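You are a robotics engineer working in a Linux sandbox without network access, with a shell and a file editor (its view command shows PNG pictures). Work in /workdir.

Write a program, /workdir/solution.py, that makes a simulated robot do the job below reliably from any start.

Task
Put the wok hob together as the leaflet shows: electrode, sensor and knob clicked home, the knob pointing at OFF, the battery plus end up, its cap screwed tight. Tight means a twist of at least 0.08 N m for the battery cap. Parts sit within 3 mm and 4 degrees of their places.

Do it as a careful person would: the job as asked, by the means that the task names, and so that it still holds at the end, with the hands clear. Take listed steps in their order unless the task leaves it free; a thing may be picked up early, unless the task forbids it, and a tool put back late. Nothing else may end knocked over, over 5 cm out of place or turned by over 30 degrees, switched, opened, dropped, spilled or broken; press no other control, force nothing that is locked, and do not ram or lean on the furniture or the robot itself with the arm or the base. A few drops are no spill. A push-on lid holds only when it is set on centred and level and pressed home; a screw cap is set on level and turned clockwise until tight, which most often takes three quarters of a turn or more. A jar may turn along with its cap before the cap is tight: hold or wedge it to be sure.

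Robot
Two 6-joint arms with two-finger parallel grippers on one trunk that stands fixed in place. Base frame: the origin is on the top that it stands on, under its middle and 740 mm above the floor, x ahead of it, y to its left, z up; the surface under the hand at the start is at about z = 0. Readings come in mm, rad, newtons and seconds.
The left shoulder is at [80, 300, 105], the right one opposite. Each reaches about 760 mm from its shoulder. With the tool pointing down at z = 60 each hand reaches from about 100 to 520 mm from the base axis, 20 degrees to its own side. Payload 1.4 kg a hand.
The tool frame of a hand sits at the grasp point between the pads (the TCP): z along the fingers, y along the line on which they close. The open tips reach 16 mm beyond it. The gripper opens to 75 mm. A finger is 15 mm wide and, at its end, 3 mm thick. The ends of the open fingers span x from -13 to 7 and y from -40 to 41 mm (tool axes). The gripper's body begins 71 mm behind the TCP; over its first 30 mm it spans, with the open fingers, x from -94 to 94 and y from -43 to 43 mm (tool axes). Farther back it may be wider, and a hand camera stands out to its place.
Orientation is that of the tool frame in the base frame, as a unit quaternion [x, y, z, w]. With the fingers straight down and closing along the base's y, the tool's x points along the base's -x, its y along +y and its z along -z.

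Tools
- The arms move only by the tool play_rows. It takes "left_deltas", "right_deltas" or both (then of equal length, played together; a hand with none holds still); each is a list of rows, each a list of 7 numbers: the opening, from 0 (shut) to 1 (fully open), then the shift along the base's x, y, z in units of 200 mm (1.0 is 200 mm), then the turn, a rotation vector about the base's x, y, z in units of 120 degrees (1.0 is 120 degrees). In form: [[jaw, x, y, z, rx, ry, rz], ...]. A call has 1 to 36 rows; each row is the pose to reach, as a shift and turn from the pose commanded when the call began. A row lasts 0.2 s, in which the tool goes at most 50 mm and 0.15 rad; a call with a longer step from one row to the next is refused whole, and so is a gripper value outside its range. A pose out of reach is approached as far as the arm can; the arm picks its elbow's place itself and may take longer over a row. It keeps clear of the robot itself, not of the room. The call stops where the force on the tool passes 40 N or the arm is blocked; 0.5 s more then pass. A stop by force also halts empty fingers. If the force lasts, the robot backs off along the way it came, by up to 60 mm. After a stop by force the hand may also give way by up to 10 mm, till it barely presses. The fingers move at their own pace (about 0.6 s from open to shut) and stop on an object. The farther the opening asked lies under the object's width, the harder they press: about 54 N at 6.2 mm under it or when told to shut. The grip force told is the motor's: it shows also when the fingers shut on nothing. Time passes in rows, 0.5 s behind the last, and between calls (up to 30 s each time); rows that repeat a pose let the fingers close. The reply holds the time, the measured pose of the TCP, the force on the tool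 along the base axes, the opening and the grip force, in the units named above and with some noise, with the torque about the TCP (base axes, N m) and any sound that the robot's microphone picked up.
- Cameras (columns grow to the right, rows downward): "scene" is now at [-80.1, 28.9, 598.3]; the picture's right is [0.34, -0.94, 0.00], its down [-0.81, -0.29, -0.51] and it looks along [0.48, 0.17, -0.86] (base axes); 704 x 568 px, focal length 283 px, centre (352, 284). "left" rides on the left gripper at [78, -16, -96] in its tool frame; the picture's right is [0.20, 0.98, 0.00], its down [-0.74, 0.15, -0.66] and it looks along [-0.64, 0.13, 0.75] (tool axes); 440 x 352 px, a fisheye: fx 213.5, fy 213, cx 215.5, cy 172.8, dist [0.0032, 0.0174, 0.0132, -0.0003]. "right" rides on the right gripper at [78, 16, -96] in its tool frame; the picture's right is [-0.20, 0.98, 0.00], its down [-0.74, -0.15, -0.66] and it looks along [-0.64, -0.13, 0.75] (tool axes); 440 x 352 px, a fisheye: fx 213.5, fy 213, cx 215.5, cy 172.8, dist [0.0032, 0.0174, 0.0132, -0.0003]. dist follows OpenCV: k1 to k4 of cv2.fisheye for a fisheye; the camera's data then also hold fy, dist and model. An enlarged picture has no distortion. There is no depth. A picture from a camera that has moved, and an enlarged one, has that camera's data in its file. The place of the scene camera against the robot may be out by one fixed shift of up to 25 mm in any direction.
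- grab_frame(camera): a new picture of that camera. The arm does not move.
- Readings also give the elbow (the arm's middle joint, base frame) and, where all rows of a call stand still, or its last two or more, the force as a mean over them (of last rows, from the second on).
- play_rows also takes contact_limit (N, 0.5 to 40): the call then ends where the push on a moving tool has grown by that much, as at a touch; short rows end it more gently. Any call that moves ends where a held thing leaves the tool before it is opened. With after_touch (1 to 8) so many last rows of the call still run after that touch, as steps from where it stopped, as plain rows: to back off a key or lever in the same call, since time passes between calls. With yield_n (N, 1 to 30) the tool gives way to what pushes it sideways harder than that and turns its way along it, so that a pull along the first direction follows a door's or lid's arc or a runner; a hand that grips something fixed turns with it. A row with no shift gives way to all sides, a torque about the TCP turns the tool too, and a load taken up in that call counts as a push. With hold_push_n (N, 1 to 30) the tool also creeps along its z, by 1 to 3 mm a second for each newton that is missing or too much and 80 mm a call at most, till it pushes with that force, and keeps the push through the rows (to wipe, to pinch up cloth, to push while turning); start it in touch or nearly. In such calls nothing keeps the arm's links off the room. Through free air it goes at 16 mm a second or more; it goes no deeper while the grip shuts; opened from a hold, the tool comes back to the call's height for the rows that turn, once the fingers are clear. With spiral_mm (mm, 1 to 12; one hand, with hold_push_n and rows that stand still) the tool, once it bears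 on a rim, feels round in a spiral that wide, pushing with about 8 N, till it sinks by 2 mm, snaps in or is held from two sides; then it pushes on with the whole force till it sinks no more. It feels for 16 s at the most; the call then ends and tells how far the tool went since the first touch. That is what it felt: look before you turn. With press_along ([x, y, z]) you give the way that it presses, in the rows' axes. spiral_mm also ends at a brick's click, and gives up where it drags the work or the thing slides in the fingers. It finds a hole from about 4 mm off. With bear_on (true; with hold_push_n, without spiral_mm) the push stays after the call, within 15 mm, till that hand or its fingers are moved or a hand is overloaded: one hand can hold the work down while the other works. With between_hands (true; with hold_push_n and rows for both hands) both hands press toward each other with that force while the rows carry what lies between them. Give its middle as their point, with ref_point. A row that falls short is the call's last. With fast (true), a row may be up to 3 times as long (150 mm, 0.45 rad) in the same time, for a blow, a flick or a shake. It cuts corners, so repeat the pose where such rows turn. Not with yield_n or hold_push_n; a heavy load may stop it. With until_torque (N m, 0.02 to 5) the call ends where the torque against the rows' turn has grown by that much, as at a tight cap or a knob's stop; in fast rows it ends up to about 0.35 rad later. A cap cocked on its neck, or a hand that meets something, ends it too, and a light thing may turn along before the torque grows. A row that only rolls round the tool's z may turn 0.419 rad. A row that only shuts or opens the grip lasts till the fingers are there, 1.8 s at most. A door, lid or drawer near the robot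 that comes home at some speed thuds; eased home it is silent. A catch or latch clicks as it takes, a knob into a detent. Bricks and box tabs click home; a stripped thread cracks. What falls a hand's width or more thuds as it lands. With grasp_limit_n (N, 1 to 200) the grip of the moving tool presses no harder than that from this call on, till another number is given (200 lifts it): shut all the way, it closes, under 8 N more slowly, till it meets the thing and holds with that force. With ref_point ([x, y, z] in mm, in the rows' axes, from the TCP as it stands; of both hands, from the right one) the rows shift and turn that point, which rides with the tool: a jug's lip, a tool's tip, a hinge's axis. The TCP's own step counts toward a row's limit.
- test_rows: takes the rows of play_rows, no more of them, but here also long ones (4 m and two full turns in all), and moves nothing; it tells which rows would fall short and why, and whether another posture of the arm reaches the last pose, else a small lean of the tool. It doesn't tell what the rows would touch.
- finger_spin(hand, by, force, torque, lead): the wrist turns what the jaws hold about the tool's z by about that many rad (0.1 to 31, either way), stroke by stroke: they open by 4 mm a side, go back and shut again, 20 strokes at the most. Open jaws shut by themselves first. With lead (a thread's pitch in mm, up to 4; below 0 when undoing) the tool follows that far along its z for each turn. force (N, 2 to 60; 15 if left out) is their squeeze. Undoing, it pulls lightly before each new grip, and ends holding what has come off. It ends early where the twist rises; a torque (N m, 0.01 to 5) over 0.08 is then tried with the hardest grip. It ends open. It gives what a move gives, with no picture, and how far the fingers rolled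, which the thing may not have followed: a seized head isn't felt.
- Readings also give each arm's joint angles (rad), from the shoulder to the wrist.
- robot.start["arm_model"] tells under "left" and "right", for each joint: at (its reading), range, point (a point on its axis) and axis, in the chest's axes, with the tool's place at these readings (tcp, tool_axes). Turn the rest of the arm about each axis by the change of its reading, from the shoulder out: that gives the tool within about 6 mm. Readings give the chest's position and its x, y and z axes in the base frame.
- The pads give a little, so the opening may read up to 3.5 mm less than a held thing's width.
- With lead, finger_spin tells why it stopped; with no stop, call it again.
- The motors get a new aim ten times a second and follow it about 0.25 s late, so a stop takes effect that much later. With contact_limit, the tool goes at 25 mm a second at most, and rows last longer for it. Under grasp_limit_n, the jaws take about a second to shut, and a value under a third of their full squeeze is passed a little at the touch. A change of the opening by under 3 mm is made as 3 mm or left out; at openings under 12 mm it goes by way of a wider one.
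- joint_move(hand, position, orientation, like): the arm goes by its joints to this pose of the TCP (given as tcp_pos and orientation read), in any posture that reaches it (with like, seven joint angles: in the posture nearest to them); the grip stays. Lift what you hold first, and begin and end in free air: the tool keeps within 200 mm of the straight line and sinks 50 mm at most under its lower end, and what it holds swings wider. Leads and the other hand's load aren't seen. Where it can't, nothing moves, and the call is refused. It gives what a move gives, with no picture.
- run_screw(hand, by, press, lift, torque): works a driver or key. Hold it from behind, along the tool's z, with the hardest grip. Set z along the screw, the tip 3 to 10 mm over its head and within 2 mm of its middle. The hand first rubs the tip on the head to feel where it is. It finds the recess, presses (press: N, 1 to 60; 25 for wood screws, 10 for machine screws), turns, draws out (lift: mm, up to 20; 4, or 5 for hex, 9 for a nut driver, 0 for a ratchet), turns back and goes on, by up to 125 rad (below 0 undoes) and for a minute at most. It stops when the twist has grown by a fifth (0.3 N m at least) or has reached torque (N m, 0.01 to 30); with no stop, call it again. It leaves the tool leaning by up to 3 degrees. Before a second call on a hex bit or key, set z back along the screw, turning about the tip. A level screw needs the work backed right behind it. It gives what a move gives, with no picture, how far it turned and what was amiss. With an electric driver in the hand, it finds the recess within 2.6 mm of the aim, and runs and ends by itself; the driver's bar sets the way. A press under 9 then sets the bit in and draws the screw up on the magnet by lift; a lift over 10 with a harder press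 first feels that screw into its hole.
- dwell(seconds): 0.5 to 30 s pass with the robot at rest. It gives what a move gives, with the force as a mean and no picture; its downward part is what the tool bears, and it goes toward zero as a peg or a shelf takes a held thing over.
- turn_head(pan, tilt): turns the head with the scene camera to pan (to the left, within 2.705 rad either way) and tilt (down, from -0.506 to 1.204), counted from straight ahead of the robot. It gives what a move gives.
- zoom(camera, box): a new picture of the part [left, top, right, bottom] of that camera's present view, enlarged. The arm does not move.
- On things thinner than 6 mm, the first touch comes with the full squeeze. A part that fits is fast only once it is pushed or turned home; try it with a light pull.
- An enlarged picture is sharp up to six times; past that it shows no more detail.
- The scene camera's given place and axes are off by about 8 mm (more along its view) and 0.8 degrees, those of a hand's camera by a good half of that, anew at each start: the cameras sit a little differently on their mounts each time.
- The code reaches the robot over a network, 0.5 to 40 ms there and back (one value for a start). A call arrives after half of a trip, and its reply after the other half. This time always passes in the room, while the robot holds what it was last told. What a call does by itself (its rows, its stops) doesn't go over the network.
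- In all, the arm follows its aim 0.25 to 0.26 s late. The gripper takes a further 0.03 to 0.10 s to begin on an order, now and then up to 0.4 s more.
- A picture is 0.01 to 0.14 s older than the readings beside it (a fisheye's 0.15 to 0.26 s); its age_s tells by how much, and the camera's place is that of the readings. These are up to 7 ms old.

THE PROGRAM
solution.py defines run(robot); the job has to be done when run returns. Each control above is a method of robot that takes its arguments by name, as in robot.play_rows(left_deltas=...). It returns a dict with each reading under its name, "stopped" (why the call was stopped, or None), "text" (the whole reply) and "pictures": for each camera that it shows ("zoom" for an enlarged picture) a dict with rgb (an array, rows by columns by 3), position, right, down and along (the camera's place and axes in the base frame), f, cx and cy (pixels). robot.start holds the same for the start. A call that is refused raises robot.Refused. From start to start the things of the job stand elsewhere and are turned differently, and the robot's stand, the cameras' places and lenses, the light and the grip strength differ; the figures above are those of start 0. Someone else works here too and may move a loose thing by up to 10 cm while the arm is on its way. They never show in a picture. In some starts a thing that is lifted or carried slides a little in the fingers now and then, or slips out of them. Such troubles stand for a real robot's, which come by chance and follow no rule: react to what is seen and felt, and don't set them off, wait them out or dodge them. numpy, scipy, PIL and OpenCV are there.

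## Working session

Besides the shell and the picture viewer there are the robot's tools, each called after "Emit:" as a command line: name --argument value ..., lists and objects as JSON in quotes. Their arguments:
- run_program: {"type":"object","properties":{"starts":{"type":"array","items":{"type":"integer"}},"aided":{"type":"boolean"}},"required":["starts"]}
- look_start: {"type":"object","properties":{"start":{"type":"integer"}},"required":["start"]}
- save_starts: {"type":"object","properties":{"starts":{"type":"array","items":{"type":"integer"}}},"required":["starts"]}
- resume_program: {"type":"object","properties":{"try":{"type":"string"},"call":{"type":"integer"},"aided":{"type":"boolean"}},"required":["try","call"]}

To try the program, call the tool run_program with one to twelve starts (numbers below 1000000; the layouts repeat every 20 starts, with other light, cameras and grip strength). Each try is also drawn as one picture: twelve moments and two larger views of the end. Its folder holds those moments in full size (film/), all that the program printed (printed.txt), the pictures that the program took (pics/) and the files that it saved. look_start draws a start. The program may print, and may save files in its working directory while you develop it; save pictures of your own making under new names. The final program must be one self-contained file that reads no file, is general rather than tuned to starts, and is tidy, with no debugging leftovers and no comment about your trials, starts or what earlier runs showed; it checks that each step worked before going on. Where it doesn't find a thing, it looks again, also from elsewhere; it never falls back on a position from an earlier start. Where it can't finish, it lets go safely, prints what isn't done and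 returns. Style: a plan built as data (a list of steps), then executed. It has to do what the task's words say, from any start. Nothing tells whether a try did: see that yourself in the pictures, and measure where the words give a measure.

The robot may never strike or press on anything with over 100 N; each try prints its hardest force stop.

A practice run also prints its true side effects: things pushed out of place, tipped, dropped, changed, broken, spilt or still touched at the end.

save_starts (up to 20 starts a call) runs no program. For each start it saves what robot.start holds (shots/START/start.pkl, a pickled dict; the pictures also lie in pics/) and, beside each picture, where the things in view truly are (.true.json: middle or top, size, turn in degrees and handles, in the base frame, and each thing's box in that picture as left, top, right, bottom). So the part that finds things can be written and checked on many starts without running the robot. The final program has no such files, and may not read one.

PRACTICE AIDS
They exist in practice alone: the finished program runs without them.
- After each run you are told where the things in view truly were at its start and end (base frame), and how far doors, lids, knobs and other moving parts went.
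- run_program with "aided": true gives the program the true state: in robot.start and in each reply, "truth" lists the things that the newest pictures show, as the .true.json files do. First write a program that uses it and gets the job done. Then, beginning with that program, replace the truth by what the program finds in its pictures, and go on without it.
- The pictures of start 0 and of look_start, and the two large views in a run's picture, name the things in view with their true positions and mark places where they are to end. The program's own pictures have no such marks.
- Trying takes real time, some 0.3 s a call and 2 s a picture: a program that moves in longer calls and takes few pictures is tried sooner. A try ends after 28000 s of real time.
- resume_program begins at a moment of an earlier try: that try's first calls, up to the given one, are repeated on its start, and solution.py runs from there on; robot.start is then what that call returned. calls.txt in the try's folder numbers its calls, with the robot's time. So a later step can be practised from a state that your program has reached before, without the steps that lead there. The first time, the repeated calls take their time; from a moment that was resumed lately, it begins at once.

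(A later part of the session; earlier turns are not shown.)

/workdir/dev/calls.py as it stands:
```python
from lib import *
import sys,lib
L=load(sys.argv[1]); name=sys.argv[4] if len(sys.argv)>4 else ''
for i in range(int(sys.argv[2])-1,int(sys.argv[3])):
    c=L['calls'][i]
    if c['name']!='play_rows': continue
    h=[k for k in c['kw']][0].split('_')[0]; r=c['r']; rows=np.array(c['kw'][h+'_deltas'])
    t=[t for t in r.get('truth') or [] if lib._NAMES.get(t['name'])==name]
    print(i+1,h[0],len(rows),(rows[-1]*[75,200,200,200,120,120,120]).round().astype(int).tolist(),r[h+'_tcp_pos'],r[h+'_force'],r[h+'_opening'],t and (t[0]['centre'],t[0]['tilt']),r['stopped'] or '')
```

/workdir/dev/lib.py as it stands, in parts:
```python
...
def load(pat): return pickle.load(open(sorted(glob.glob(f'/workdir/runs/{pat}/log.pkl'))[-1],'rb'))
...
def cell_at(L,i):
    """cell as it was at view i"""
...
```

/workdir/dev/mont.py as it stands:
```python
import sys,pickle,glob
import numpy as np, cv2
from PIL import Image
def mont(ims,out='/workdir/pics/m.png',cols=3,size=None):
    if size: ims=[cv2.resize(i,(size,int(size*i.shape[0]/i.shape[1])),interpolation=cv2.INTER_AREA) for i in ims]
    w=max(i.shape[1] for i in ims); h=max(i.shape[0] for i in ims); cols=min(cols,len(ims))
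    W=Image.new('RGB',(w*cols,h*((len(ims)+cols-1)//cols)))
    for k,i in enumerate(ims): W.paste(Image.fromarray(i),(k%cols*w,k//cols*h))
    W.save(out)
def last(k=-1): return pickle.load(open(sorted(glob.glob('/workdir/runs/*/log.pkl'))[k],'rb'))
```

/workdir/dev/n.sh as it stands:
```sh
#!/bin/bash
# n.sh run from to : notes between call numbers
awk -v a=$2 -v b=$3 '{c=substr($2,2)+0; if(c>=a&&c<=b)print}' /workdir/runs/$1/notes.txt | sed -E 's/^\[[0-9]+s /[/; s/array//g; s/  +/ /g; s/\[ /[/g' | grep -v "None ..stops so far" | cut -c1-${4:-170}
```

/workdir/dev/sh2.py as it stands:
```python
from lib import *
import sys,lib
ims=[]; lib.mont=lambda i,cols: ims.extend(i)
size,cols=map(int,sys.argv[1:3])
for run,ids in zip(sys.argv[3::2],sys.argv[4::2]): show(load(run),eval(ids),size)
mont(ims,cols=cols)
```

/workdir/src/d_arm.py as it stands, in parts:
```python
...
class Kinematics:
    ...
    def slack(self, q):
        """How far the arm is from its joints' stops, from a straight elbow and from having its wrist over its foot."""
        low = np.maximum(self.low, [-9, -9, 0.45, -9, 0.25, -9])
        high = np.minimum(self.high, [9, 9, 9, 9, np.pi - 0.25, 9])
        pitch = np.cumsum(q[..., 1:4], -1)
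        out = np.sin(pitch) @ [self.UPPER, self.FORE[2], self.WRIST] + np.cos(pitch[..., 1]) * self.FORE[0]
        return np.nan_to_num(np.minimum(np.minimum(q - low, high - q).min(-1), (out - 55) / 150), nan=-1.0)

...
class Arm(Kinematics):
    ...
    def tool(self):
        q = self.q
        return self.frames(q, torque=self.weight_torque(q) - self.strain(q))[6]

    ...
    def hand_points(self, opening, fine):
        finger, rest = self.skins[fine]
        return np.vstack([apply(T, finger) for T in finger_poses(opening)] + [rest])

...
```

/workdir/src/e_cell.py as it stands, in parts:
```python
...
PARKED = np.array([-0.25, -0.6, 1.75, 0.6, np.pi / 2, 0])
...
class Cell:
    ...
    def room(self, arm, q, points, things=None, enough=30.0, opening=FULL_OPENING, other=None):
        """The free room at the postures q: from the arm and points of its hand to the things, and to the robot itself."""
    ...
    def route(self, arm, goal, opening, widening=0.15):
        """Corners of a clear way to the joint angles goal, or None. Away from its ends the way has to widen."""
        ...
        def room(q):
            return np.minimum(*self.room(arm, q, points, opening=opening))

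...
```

```bash
cd /workdir/dev; python calls.py 022_start27 347 355; python calls.py 022_start26 362 369; python calls.py 022_start24 523 531;  grep -h "ring cover cost\|flame ring cost" ../runs/022_*/notes.txt | cut -d']' -f2- | tr '\n' ';'; cat ../src/h_plan.py
```

```text
347 r 1 [0, 0, 0, -3, 0, 0, 0] [365.4, 52.1, 132.8] [1.7, 3.8, -0.8] 20.0 [] 
348 r 1 [0, 0, 0, -3, 0, 0, 0] [365.1, 52.3, 132.9] [5.6, 5.1, 2.8] 20.0 [] 
349 r 1 [0, 0, 0, -3, 0, 0, 0] [365.5, 51.9, 132.6] [-1.1, -0.6, -0.9] 20.0 [] 
350 r 1 [0, -3, -5, -4, -1, 1, 0] [364.4, 51.6, 132.2] [-5.3, -5.4, -2.9] 20.0 [] 
351 r 1 [0, -1, 2, 4, 1, 0, 0] [363.0, 51.8, 132.2] [-3.6, -3.4, -5.5] 20.0 [] 
352 r 2 [30, 0, 0, 0, 0, 0, 0] [363.9, 51.1, 132.7] [2.0, 1.7, 0.9] 30.0 [] 
353 r 2 [30, 0, 0, 15, 0, 0, 0] [365.8, 53.7, 152.0] [1.9, 2.3, 0.8] 30.0 [] 
354 r 2 [30, 0, 0, 19, 0, 0, 0] [366.3, 52.2, 175.0] [-3.4, -2.8, -1.6] 30.0 [] 
355 r 1 [30, -1, 0, -5, -1, 1, 0] [365.9, 51.9, 168.7] [-2.9, -3.9, -1.7] 30.0 [] 
362 l 5 [0, -3, 3, 0, 0, 0, -8] [382.5, 103.4, 126.0] [0.7, -1.0, -1.1] 20.4 [] 
363 l 4 [0, 4, -3, 1, -1, -1, 4] [385.6, 101.1, 124.4] [-0.3, 0.2, -0.1] 20.4 [] 
364 l 1 [0, 1, 0, 2, 0, 0, 0] [386.0, 101.9, 124.7] [0.2, 0.1, -1.2] 20.4 [] 
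365 l 1 [0, 3, -2, 5, -1, -1, 0] [386.5, 102.2, 124.8] [-1.5, 0.8, -2.9] 20.4 [] 
366 l 2 [30, 0, 0, 0, 0, 0, 0] [388.2, 101.5, 127.2] [-2.1, 0.9, -0.9] 29.4 [] 
367 l 2 [30, 0, 0, 15, 0, 0, 0] [391.7, 99.5, 143.7] [-0.7, 0.2, -2.4] 29.4 [] 
368 l 2 [30, 0, 0, 19, 0, 0, 0] [392.6, 99.2, 163.6] [0.1, 0.1, -1.2] 29.4 [] 
369 l 1 [30, -4, 2, -3, 0, 1, 0] [391.2, 100.0, 164.4] [1.2, -1.6, 2.0] 29.4 [] 
523 l 1 [0, 0, 0, -1, 0, 0, 0] [402.7, 167.8, 130.3] [0.9, -0.9, -0.9] 20.6 [] 
524 l 1 [0, 0, 0, -3, 0, 0, 0] [403.1, 167.8, 128.1] [-2.6, 1.3, -2.6] 20.6 [] 
525 l 1 [0, 0, 0, -3, 0, 0, 0] [403.4, 167.3, 126.7] [0.8, -0.4, -0.8] 20.6 [] 
526 l 1 [0, 0, 0, -3, 0, 0, 0] [404.6, 166.3, 126.7] [0.6, 0.3, 1.8] 20.6 [] 
527 l 1 [0, -6, 2, -5, 1, 2, 0] [404.3, 166.3, 126.4] [-0.3, -0.4, 1.5] 20.6 [] 
528 l 1 [0, 3, 0, 5, 0, -1, 0] [404.5, 166.3, 126.6] [-3.7, 2.4, -3.7] 20.6 [] 
529 l 2 [30, 0, 0, 0, 0, 0, 0] [406.0, 166.1, 128.0] [-1.2, 0.3, -1.0] 29.6 [] 
530 l 2 [30, 0, 0, 15, 0, 0, 0] [408.4, 165.4, 141.8] [-0.3, 0.5, -0.8] 29.6 [] 
531 l 2 [30, 0, 0, 19, 0, 0, 0] [408.8, 164.7, 161.2] [-1.0, 0.8, -1.5] 29.6 [] 
 flame ring cost 2.78 [('R', 30, 13.8, 2.0, '')]; ring cover cost 1.78 [('R', 30, 20.8, 1.1, '')]; flame ring cost 3.51 [('R', 38, 13.8, 1.9, '')]; ring cover cost 1.88 [('L', 38, 20.8, 1.1, '')]; flame ring cost 3.25 [('R', 38, 13.8, 1.9, '')]; ring cover cost 1.88 [('L', 38, 20.8, 1.1, '')]; flame ring cost 2.65 [('R', 23, 13.8, 2.1, '')]; flame ring cost 2.63 [('R', 23, 13.8, 2.1, '')]; ring cover cost 1.69 [('R', 23, 20.8, 1.2, '')]; flame ring cost 2.92 [('L', 30, 13.8, 2.0, '')]; ring cover cost 1.61 [('L', 23, 20.8, 1.2, '')]; flame ring cost 3.25 [('R', 38, 13.8, 1.9, '')]; ring cover cost 1.79 [('L', 30, 20.8, 1.1, '')]; flame ring cost 3.19 [('R', 38, 13.8, 1.9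, '')]; ring cover cost 1.88 [('L', 30, 20.8, 1.1, '')]; flame ring cost 2.66 [('R', 23, 13.8, 2.1, '')]; ring cover cost 1.71 [('R', 23, 20.8, 1.2, '')]; flame ring cost 3.24 [('R', 38, 13.8, 1.9, '')]; ring cover cost 1.86 [('L', 30, 20.8, 1.1, '')]; flame ring cost 2.86 [('R', 30, 13.8, 2.0, '')]; ring cover cost 1.77 [('R', 30, 20.8, 1.1, '')];# ---------------------------------------------------------------- choosing arm, hold and stopovers

LIFT = 30.0         # how far over a thing the hand arrives and leaves
STOPOVER_COST = 6.0


@dataclass
class Carry:
    """One arm takes a part with one hold and brings it from the pose source to the pose target."""
    arm: Arm
    hold: np.ndarray
    grip: Grip
    source: np.ndarray
    target: np.ndarray
    final: bool


def raised(tools, by):
    """Tool poses drawn back the way, nearest to upward, in which open fingers leave what lies between them."""
    tools = tools.copy()
    tools[..., :3, 3] += by * unit(Z - tools[..., 2:3, 1] * tools[..., :3, 1])
    return tools


def squared(part, in_hand):
    """The part's pose in the hand once the pads have centred it and turned it square to themselves."""
    hold = inv(in_hand)
    regular = part.spins[:, None] @ np.array([h for h, *_ in part.regular_holds])
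    nearest = regular.reshape(-1, 4, 4)[norm((regular - hold)[..., :3, :] * [20, 40, 20, 1], axis=(-1, -2)).argmin()]
    across = nearest[:3, 1] if abs(nearest[2, 1]) > 0.5 else unit(hold[:3, 1] * [1, 1, 0])
    pad = apply(hold, PAD)
    pad += across * (across @ (apply(nearest, PAD) - pad))
    return inv(pose(rot(swing(hold[:3, 1], across)) @ hold[:3, :3], pad) @ pose(p=-PAD))


class Stop:
    """A pose of a part, with what it costs an arm to take it or leave it there with each of its holds."""

    def __init__(self, cell, part, T, rise=LIFT, effort=0.0, slant=95):
        self.cell, self.part, self.T, self.rise = cell, part, T, rise
        self.arms = list(cell.arms.values())
        self.tools = T @ part.spins @ part.holds[:, None]
        self.table = np.full((2,) + self.tools.shape[:2], np.inf)
        self.checked = np.zeros(self.table.shape, bool)
        for arm, table in zip(self.arms, self.table):
            bulges = [(-94, 45, -66), (-94, -45, -66), (-90, 0, -53), *apply(arm.told_mount, CAMERA_CASE.corners)]
            heights = place(self.tools, bulges + [(5, 0, 15.7), (-6.5, 0, 15.7)])[..., 2]
            fit = (heights[..., :-2].min(-1) > 4) & (heights[..., -2:].min(-1) > 0.5)
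            fit &= self.tools[..., 2, 2] < -np.cos(slant * DEG)
            tools = self.tools[fit]
            q = arm.joints(tools)
            slack = np.minimum(arm.slack(q), arm.slack(arm.joints(raised(tools, rise))) + 0.04)
            lever = norm((tools[:, :3, 3] - arm.frames(q)[3][:, :3, 3])[:, :2], axis=1)
            cost = 0.1 / np.maximum(slack, 0.01) + 0.15 * q[:, 5] ** 2 + (0.2 + effort) * (lever / 100) ** 2
            table[fit] = np.where(slack > 0.06, cost + 2 * cell.setbacks_near(tools), np.inf)
        self.reachable = np.isfinite(self.table)

    @property
    def costs(self):
        return self.table.min(2)

    def confirm(self, hand, hold, onward):
        """Tells whether the hold's best entry has been checked for collisions; if not, checks the most promising ones."""
        if self.checked[hand, hold, self.table[hand, hold].argmin()]:
            return True
        arm, table = self.arms[hand], self.table[hand]
        grip = self.part.hold_grips[hold]
        alike = np.array([g is grip for g in self.part.hold_grips])[:, None]
        promise = np.where(alike & ~self.checked[hand], table + onward[hand][:, None], np.inf)
        promise[hold, table[hold].argmin()] = 0
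        entries = np.unravel_index(np.argsort(promise, None)[:min(40, np.isfinite(promise).sum())], table.shape)
        self.checked[hand][entries] = True
        ease = self.ease(arm, self.tools[entries], grip, 0)
        table[entries] += np.where(ease.min(0) > 0, 1.5 * (np.maximum(1 - ease, 0) ** 2).sum(0), np.inf)
        return False

    def ease(self, arm, tools, grip, hopeless):
        """The room, at these poses and on the way out, for fingertips, hand and arm: 0 is just enough, 1 is ample."""
        cell, part, opening = self.cell, self.part, grip.width + grip.spare
        points = arm.hand_points(opening, True)
        tips = points[:, 2] > -15
        own, others = [(part.solids, self.T)], cell.things([part]) + cell.feet() + [(KEEP_CLEAR, WORLD)]
        ease = np.ones((3, len(tools)))
        for rise in (0, 6, 14, self.rise):
            left = np.flatnonzero(ease.min(0) > hopeless)
            if not len(left):
                break
            at = raised(tools[left], rise)
            ends = place(at, points[tips])
            rooms = [(np.min([distance(others, ends, 3) - 0.6, distance(own, ends, 3), 2 * ends[..., 2] - 1], (0, 2))) / 2]
            if rise in (0, self.rise):
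                hand, body = cell.room(arm, arm.joints(at), points[~tips], own + others, 12, opening, PARKED)
                rooms += [(hand - 4) / 8, (body - 5) / 15]
            ease[:len(rooms), left] = np.minimum(ease[:len(rooms), left], np.nan_to_num(rooms, nan=-9))
        return ease

    def squeeze_in(self):
        """For a part in a tight spot: the roomiest of holds that are a little askew, with the fingers barely open."""
        random, found = np.random.default_rng(len(self.cell.setbacks)), []
        limits = np.r_[3.5, 2.5, 1, np.array([8, 6, 12]) * DEG]
        for (hand, arm), grip in itertools.product(enumerate(self.arms), self.part.grips):
            tools = self.tools[self.reachable[hand] & np.array([g is grip for g in self.part.hold_grips])[:, None]]
            if not len(tools):
                continue
            grip = replace(grip, spare=6)
            tools, askew = random.choice(tools, 300), np.zeros((300, 6))
            for stride in (0.5, 0.5, 0.3, 0.2, 0.1):
                askew = np.clip(askew + stride * random.normal(size=askew.shape), -1, 1)
                tried = tools @ pose(p=PAD) @ np.array([nudge(v * limits) for v in askew]) @ pose(p=-PAD)
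                merit = self.ease(arm, tried, grip, -2).min(0) - 0.1 * (askew ** 2).sum(1)
                merit -= 0.1 * np.minimum(self.cell.setbacks_near(tried), 3)
                merit[np.minimum(*(arm.slack(arm.joints(raised(tried, by))) for by in (0, self.rise))) < 0.03] = -9
                best = np.tile(np.argsort(-merit)[:15], 8)
                top, tool, tools, askew = merit[best[0]], tried[best[0]], tools[best], askew[best]
            note('squeeze', arm.hand, grip.width, top, askew[0])  # dev
            if top > -0.6:
                found.append((hand, (inv(self.T) @ tool, grip, 4 + grip.cost - 6 * top)))
        return found


def free_spots(cell, part):
    """Places to put a part down for a while, with room all round: on the table, the board and the hob's case."""
    spots = [(x, y, 0) for x in (-200, -235) for y in range(-400, 401, 25)]
    spots += [(x, y, 12) for x in range(-125, 51, 25) for y in range(-350, 351, 25)] + [apply(cell.hob, (-105, 0, 72))]
    spots = np.array(spots, float)
    ring = np.array([T[:3, 0] for T in turns(12)]) * (part.reach + 8)
    things = cell.things([part]) + [(KEEP_CLEAR, WORLD)] + cell.feet()
    under = spots[:, None] + ring - Z
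    borne = (np.minimum(distance(cell.fixtures(), under, 5), under[..., 2]) < 0).all(1)
    room = np.zeros(len(spots))
    free = borne
    for extra in range(-int(part.reach), 50, 6):
        around = spots[:, None] + np.array([T[:3, 0] for T in turns(36)]) * (part.reach + extra)
        free = free & (np.minimum(distance(things, around + 7 * Z, 6), distance(things, around + 18 * Z, 6)) > 4).all(1)
        room[free] = extra
    kept = []
    for i in np.argsort(np.abs(spots[:, 1] - cell.middle_line) / 100 - room):
        if room[i] > 8 and all(norm(spots[i] - other) > 110 for other in kept):
            kept.append(spots[i])
    return kept


def cheapest_carry(part, stops):
    """The first carry of the cheapest way from stops[0] to stops[1], by way of any of the others, and its cost."""
    tolls = [np.inf, np.inf] + [STOPOVER_COST + sum(norm(stop.T[:3, 3] - end.T[:3, 3]) for end in stops[:2]) / 300
                                for stop in stops[2:]]
    while True:
        costs = np.array([stop.costs for stop in stops])
        # onward[k]: the cost of finishing from each hold with at most k stopovers; hence[k]: the same from each stop.
        onward, hence = [costs[1] + part.hold_costs], []
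        for _ in range(3 if len(stops) > 2 else 0):
            hence.append((costs + onward[-1]).min((1, 2)) + tolls)
            onward.append(np.minimum(onward[0], (costs + hence[-1][:, None, None]).min(0) + part.hold_costs))
        total = (costs[0] + onward[-1]).min()
        if not np.isfinite(total):
            return None, total
        here, legs, sure = 0, [], True
        for k in reversed(range(len(onward))):
            hand, hold = np.unravel_index((costs[here] + onward[k]).argmin(), onward[k].shape)
            there = 1 if onward[0][hand, hold] <= onward[k][hand, hold] else (costs[:, hand, hold] + hence[k - 1]).argmin()
            sure &= stops[here].confirm(hand, hold, onward[k]) & stops[there].confirm(hand, hold, costs[here] + part.hold_costs)
            legs.append((hand, hold, there))
            here = there
            if there == 1:
                break
        if sure:
            hand, hold, there = legs[0]
            source, target = (s.T @ part.spins[s.table[hand, hold].argmin()] for s in (stops[0], stops[there]))
            note(part.name, 'cost', total, [('LR'[a], round(np.arctan2(-part.holds[h][2, 0], -part.holds[h][2, 2]) / DEG), part.hold_grips[h].width, round(float(part.hold_costs[h]), 1), stops[t].T[:3, 3].round().tolist() if t > 1 else '') for a, h, t in legs])  # dev
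            return Carry(stops[0].arms[hand], part.holds[hold], part.hold_grips[hold], source, target, there == 1), total


def stopovers(cell, part):
    stops = []
    for spot, tilt in itertools.product(free_spots(cell, part), part.rests):
        may_roll_off = tilt == 90 and spot[2] > 50
        if (tilt == part.rests[0] or part.T[2, 2] < np.cos((tilt - 40) * DEG)) and not may_roll_off:
            yaws = range(0, 360, 45) if tilt == 90 else range(0, 360 // part.symmetry, 30)
            stops += [Stop(cell, part, part.resting(spot, tilt * DEG, yaw * DEG)) for yaw in yaws]
    return stops


def carry_with(cell, part, holds, seat, to_seat):
    """The best carry with one of some special holds, each given with its hand; it ends at the seat only if to_seat."""
    part.set_holds([hold for _, hold in holds])
    stops, regular = [Stop(cell, part, part.T), Stop(cell, part, *seat)], len(part.regular_holds)
    stops[0].table[:], stops[0].checked[:] = np.inf, True
    for number, (hand, _) in enumerate(holds, regular):
        stops[0].table[hand, number, 0] = 0
    if not to_seat:
        stops[1].table[:, regular:] = np.inf
    return cheapest_carry(part, stops)[0] or cheapest_carry(part, stops + stopovers(cell, part))[0]


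def plan_press(cell, part, seat):
    """The carry that presses a part home by its shoulder, or None."""
    part.set_holds(part.shoulder.holds())
    stops = [Stop(cell, part, part.T), Stop(cell, part, *seat)]
    stops[0].table[:, :len(part.regular_holds)] = np.inf
    return cheapest_carry(part, stops)[0]


def plan_carry(cell, part, seat):
    """The next carry that brings a part toward its seat, which is given by the arguments of a Stop."""
    part.set_holds()
    stops = [Stop(cell, part, part.T), Stop(cell, part, *seat)]
    carry, cost = cheapest_carry(part, stops)
    if cost > STOPOVER_COST + 6:
        carry, cost = cheapest_carry(part, stops + stopovers(cell, part))
    carry = carry or carry_with(cell, part, stops[0].squeeze_in(), seat, False)
    if carry is None:
        part.lose()
        raise Trouble(f'no hold brings the {part.name} to its seat')
    return carry
```

```bash
cd /workdir/dev; grep -n -A14 "battery cost" ../runs/022_start39/notes.txt | grep -v "measure\|STATE\|HOB" | cut -d' ' -f2- | cut -c1-170 | awk 'NR<16 || (NR>44 && NR<66)'; grep -E "battery cost|TROUBLE|PUT battery|SLID|STALL|squeeze" ../runs/022_start37/notes.txt | tail -32| cut -d' ' -f2- | cut -c1-150
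```

```text
c646 v241] battery cost 3.32 [('R', -30, 14, 0.9, '')]
c647 v241] TROUBLE the right arm has no clear way
c650 v244] battery cost 3.65 [('R', -38, 14, 0.9, '')]
c650 v244] TROUBLE the right arm has no clear way
c653 v247] battery cost 4.64 [('R', 23, 14, 0.9, '')]
c656 v249] true None [-208.33 -403.8    25.21]
c658 v249] settle 1 [-0.21 -0.19  0.58] [-0.01 -0.06 -0.02]
c659 v249] settle 0 [-0.37 -0.05 -0.74] [ 0.07 -0.03 -0.03]
c660 v249] grip 12.50 50.90 [0.0, 0.5, 1.1]
c663 v251] true None [-207.48 -405.04   55.79] 1.20
c666 v251] settle 0 [ 0.57  0.69 -1.38] [ 0.16  0.03 -0.04]
c667 v251]   h 17.57 18.52 [-0.87  0.41] [ 0.13  0.13 -0.23] [1.3, -1.3, 1.9]
c668 v251]   h 14.57 16.17 [ 1.31 -0.15] [ 0.   -0.21 -0.11] [0.6, 0.2, 0.4]
c669 v251]   h 11.57 13.13 [-0.09  0.09] [ 0.1   0.04 -0.04] [-0.2, -1.0, 0.6]
c670 v251]   h 8.57 10.46 [-0.35  0.46] [0.15 0.15 0.02] [-0.4, -0.4, 0.7]
c735 v283] battery cost 3.82 [('L', 60, 14, 0.9, '')]
c735 v283] TROUBLE the right arm is at the end of its reach
c738 v286] battery cost 3.82 [('L', 60, 14, 0.9, '')]
c738 v286] TROUBLE the right arm is at the end of its reach
c741 v289] wall in calls 935.85 cpu 96.11
c537 v191] TROUBLE the right arm was halted: stopped in row 5 (right hand): the held thing left the tool; the commanded pose is now the measured one
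c572 v202] TROUBLE the fingers do not get down around the crown cover
c996 v343] battery cost 3.20 [('R', -30, 14, 0.9, '')]
c1030 v349] PUT battery [485.33 -41.6    0.51   0.  ] None
c1030 v349] TROUBLE the right arm has no clear way
c1033 v352] battery cost 3.21 [('R', -30, 14, 0.9, '')]
c1068 v358] PUT battery [485.95 -41.75   2.43   0.  ] None
c1068 v358] TROUBLE the right arm has no clear way
c1071 v361] battery cost 3.12 [('R', -30, 14, 0.9, '')]
c1109 v367] PUT battery [483.19 -41.85   1.52   0.  ] None
c1109 v367] TROUBLE the right arm has no clear way
c1112 v370] battery cost 3.16 [('R', -38, 14, 0.9, '')]
c1144 v376] PUT battery [481.57 -41.76   0.11   0.  ] None
c1144 v376] TROUBLE the right arm has no clear way
c1147 v379] battery cost 3.14 [('R', -38, 14, 0.9, '')]
c1180 v385] PUT battery [478.61 -41.85   0.16   0.  ] None
c1180 v385] TROUBLE the right arm has no clear way
c1183 v388] battery cost 3.29 [('R', -38, 14, 0.9, '')]
c1280 v407] STALL [-0.19  0.49 41.26]
c1324 v410] STALL [ 0.25  0.28 41.24]
c1368 v413] STALL [-0.16 -0.29 41.22]
c1403 v416] STALL [ 0.19 -0.27 41.34]
c1430 v418] PUT battery [474.44 -40.13   3.27   0.  ] None
c1430 v418] TROUBLE the battery does not go into its seat
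c1433 v421] battery cost 3.21 [('R', -38, 14, 0.9, '')]
c1463 v431] SLID [-1.05  0.12 -3.4 ] [ 3.61  2.22 -0.13]
c1463 v431] battery cost 1.69 [('R', -40, 14, 0.0, '')]
c1506 v440] PUT battery [0.9  5.51 0.28 0.  ] None
c1509 v443] battery cost 1.47 [('L', 23, 14, 0.9, '')]
c1528 v449] PUT battery [1.04 0.14 1.87 0.  ] None
c1528 v449] TROUBLE the battery is not between the pads
c1740 v489] PUT battery cap [1.58 1.76 3.36 0.  ] None
```

```bash
cd /workdir/dev; cat > rt.py <<'EOF'
from lib import *
import sys,lib
for run,i in (('022_start39',250),('022_start39',280),('022_start37',346)):
    L=load(run); c=cell_at(L,i); a=c.arms['right']; q=a.q
    pts=a.hand_points(a.opening,False)
    print(run,i,q,'slack',a.slack(q),a.tool[:3,3],a.opening)
    qs=np.linspace(q,PARKED,12); r=c.room(a,qs,pts,opening=a.opening); print(r[0],r[1])
    t=time.time(); print(c.route(a,PARKED,a.opening),time.time()-t)
EOF
python rt.py; ./n.sh 022_start39 670 700 130 | grep -v " h "; python calls.py 022_start39 680 700; ./n.sh 022_start37 1225 1262 130 | grep -v measure
```

```text
022_start39 250 [-0.36 -0.44  2.32  1.48  1.96  1.98] slack 0.05546739398299638 [-205.63 -400.97   84.63] 12.5
[18.17 20.62 15.27 12.34 20.45 30.   30.   30.   30.   30.   30.   30.  ] [ 23.01  39.28  56.1   74.04  93.68 115.52 119.46 121.35 123.46 125.82 128.44 131.28]
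None 0.7082116603851318
022_start39 280 [-0.35 -0.46  2.32  1.49  1.95  2.  ] slack 0.0464800804311869 [-205.76 -397.87   84.58] 25.6
[18.93 17.37 14.31  7.4  18.22 30.   30.   30.   30.   30.   30.   30.  ] [ 21.27  38.77  55.47  73.28  92.82 114.61 119.29 121.21 123.36 125.75 128.41 131.28]
None 0.7505462169647217
022_start37 346 [-1.16 -0.11  2.27  1.32  1.25  0.72] slack 0.22015821040438577 [-179.22 -407.31   84.34] 12.5
[16.96  7.92 -2.11  8.64 -6.35 11.31 30.   30.   30.   30.   30.   30.  ] [ 30.99  44.01  61.22  81.56 104.17 108.55 114.7  118.05 121.25 124.28 127.12 129.77]
[array([-1.22, -0.25,  2.21,  1.42,  1.18,  0.61]), array([-0.25, -0.57,  1.46,  0.86,  1.57, -0.  ]), array([-0.25, -0.6 ,  1.75,  0.6 ,  1.57,  0.  ])] 0.25500917434692383
[c680 v251] settle 0 [0.85 -0.16 1.25] [-0.28 -0.33 0.11]
[c682 v253] measure battery [251, 252] 0.86 [242. 96.] [272. 113.] x [-0.63 3.01 0.69] [0.82 0.4 -0.05] cam [-0.09 -1.01 0.82]
[c682 v253] PUT battery [490.08 -41.46 0.53 0. ] None
[c682 v253] TROUBLE the right arm has no clear way
[c682 v253] STATE
[c683 v254] HOB 0.96 [0.04 -0.02 0. -0. -0. -0.01]
[c685 v256] battery cost 4.51 [('R', 23, 14, 0.9, '')]
[c688 v258] measure battery [256, 257] 0.87 [247. 93.] [271. 110.] x [0.08 -0.06 -0.13] [-0.2 -0.09 0.02] cam [-0.23 0.92 -0.25]
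[c688 v258] true None [-209.01 -402.84 25.66]
[c689 v258] settle 0 [-0.59 -0.04 -1.38] [-0.04 0.16 0.34]
[c691 v258] settle 1 [-0.43 0.27 -0.31] [-0.06 0.05 0.21]
[c692 v258] grip 12.50 51.00 [0.9, 0.7, 1.0]
[c695 v260] measure battery [258, 259] 0.84 [192. 43.] [201. 72.] x [0.59 0.33 -0.68] [-0.58 -0.05 0. ] cam [-0.53 -0.39 -2.01]
[c695 v260] true None [-209.46 -402.43 55.47] 1.21
[c698 v260] settle 0 [-0.28 1.13 -0.76] [0.19 0.04 0.07]
680 r 2 [26, 0, 0, 19, 0, 0, 0] [165.4, -366.3, 87.4] [-1.0, 0.2, -2.2] 25.6 [] 
686 r 3 [26, 0, 0, -2, 0, 0, 0] [166.7, -365.9, 86.6] [-0.4, -0.6, -0.5] 25.6 [] 
689 r 2 [26, 0, 0, -19, 0, 0, 0] [166.3, -366.1, 69.7] [1.3, 0.1, 0.9] 25.6 [] 
690 r 2 [26, 0, 0, -14, 0, 0, 0] [166.7, -366.4, 55.9] [3.4, 1.0, 2.4] 25.6 [] 
691 r 1 [26, -1, 0, -1, 0, 0, 0] [165.9, -366.3, 54.6] [2.3, 1.5, 1.1] 25.6 [] 
692 r 2 [0, 0, 0, 0, 0, 0, 0] [165.6, -366.0, 54.3] [0.9, 0.7, 1.0] 12.5 [] 
693 r 6 [0, 1, 0, 34, 0, 0, 0] [165.3, -365.9, 84.9] [0.6, 0.7, -0.3] 12.5 [] 
696 r 2 [0, 0, 0, 0, 0, 0, 0] [165.4, -365.9, 85.0] [0.3, -0.1, -1.4] 12.5 [] 
697 r 3 [0, -1, -1, -3, 0, 0, 0] [165.4, -366.4, 84.3] [1.8, 0.6, 0.6] 12.5 [] 
698 r 2 [0, 1, 2, -10, 0, 0, 0] [166.4, -366.4, 74.9] [1.8, 1.3, 1.5] 12.5 [] 
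699 r 1 [0, 0, -1, -2, 0, 0, 0] [167.5, -366.4, 72.6] [0.4, -0.5, 1.1] 12.5 [] 
700 r 1 [0, -1, 0, -3, 0, 0, 0] [166.2, -366.7, 69.4] [0.9, 0.0, 0.5] 12.5 [] 
[c1225 v401] true None [-100.34 74.25 109.87] 2.61
[c1237 v401] settle 12 [-0.97 0.84 -1.03] [-0.05 0.34 0.05]
[c1240 v404] true None [-99.88 76.17 111.75] 4.35
[c1247 v404] settle 6 [0.31 0.26 -0.02] [0.01 -0.01 -0.08]
[c1248 v404] h 40.52 40.94 [-0.4 -0.53] [-0.15 0.02 -0.02] [0.8, 3.1, 0.2]
[c1249 v404] h 39.02 40.56 [-0.56 -0.7 ] [-0.12 0.41 0.2 ] [0.4, -8.2, -1.1]
[c1250 v404] h 37.52 40.88 [-0.75 -0.78] [-0.22 0.41 0.21] [0.1, 2.4, 1.5]
[c1251 v404] h 36.02 40.90 [-0.59 -0.75] [-0.18 0.56 0.16] [-0.3, 1.6, 2.0]
[c1252 v404] h 34.52 40.20 [-0.98 -0.35] [-0.2 0.7 0.17] [-0.8, -0.4, 1.9]
[c1253 v404] F 4 [0.88 0.23 40.52 0.07 -1.08 -0.56] [-1.0, 2.3, 5.7] [-0.03, -0.04, 0.03]
[c1254 v404] F 4 [0.42 1.25 40.33 0.31 -0.41 0.34] [0.1, -2.1, 2.1] [0.04, -0.09, 0.02]
[c1255 v404] F 4 [0.83 0.72 40.36 0.04 -1.05 -0.34] [0.7, 2.4, 5.5] [-0.03, -0.09, -0.02]
[c1256 v404] F 4 [-0.33 1.25 40.42 0.25 -0.27 0.2 ] [0.7, -1.2, 3.8] [-0.03, -0.08, 0.02]
[c1257 v404] F 4 [0.38 -0.41 40.32 -0.37 -0.59 -0.37] [-0.8, 2.6, 4.7] [-0.04, -0.09, -0.01]
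[c1258 v404] F 4 [0.04 0.11 40.68 0.4 0.17 0.33] [0.8, -2.9, 3.0] [0.04, -0.05, 0.07]
[c1259 v404] F 4 [1.07 -0.93 40.36 -0.39 -0.58 -0.31] [0.0, 2.2, 4.6] [-0.05, -0.08, -0.04]
[c1260 v404] F 4 [0.39 0.41 40.66 0.56 0.08 0.18] [-0.3, -2.0, 2.7] [0.01, -0.14, 0.05]
[c1261 v404] F 4 [1.36 0.18 40.33 -0.02 -0.52 -0.28] [0.3, 2.7, 3.8] [-0.02, -0.11, -0.02]
[c1262 v404] F 4 [0.21 2. 40.56 0.79 0.07 -0.01] [0.6, 2.0, 4.7] [-0.02, -0.08, 0.01]
```

```bash
cd /workdir/dev; python sh2.py 420 3 022_start37 '404,405,406,438,439,441,'; ./n.sh 022_start37 1463 1528 130 | grep -v "measure" | cut -c1-110 | awk 'NR<8|| NR%2==0 || NR>34'
```

```text
[c1463 v431] true None [-99.8 75.48 111.81] 3.43
[c1463 v431] SLID [-1.05 0.12 -3.4 ] [3.61 2.22 -0.13]
[c1463 v431] battery cost 1.69 [('R', -40, 14, 0.0, '')]
[c1466 v431] settle 1 [-0.53 -0.44 -0.94] [0.17 -0.02 0.08]
[c1469 v434] true None [-99.64 75.5 119.62] 2.41
[c1475 v434] settle 5 [0.34 0.08 -0.21] [-0.09 -0.04 0.25]
[c1478 v437] true None [-99.89 75.01 111.12] 0.74
[c1479 v437] h 40.37 41.30 [0.13 -0.52] [-0.36 0.15 -0.04] [-0.4, -2.8, -1.3]
[c1481 v437] h 37.37 41.00 [0.19 -0.4 ] [-0.33 0.15 -0.04] [-0.1, 0.0, 0.7]
[c1483 v437] F 4 [-0.29 0.28 41.11 -0.24 -0.41 0.19] [-0.6, 2.1, 6.1] [-0.06, 0.01, -0.05]
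[c1485 v437] F 4 [-0.1 0.77 40.89 -0.02 -0.3 0.02] [-0.6, 2.1, 5.0] [-0.09, -0.04, -0.03]
[c1487 v437] F 4 [-0.69 -0.33 40.98 -0.24 -0.34 -0.1 ] [0.0, 1.8, 5.1] [-0.07, -0.05, -0.03]
[c1489 v437] F 4 [0.09 -0.89 40.94 -0.4 -0.24 0.07] [-1.0, 2.4, 5.4] [-0.04, -0.02, -0.05]
[c1491 v437] F 4 [0.87 0.17 41.1 -0.07 -0.41 -0.09] [-0.1, 2.8, 4.4] [-0.04, -0.03, -0.04]
[c1493 v437] F 4 [-2.53 2.03 31.54 0.36 1.24 0.15] [0.6, 0.7, 0.5] [0.05, -0.14, -0.04]
[c1495 v437] F 2 [-2.86 0.47 14.13 0.19 1.49 0.07] [0.6, -1.6, 0.9] [0.1, -0.02, 0.05]
[c1497 v437] F 6 [-2.46 1.44 8.15 0.89 1.01 0.18] [-0.1, 2.8, 6.4] [-0.01, 0.09, -0.01]
[c1503 v437] settle 0 [0.49 1.73 4.59] [1.14 -0.09 -0.06]
[c1506 v440] STATE
[c1509 v443] battery cost 1.47 [('L', 23, 14, 0.9, '')]
[c1516 v446] settle 1 [-0.02 -0.13 0.45] [-0.09 -0.04 0.05]
[c1519 v446] settle 2 [0.13 -0.02 -0.37] [0.17 0.16 0.06]
[c1520 v446] grip 21.00 59.00 [-1.0, 2.2, 0.5]
[c1525 v446] settle 0 [-0.48 -0.12 4.19] [-0.13 -0.28 -0.54]
[c1528 v449] PUT battery [1.04 0.14 1.87 0. ] None
[c1528 v449] TROUBLE the battery is not between the pads
[c1528 v449] STATE
```

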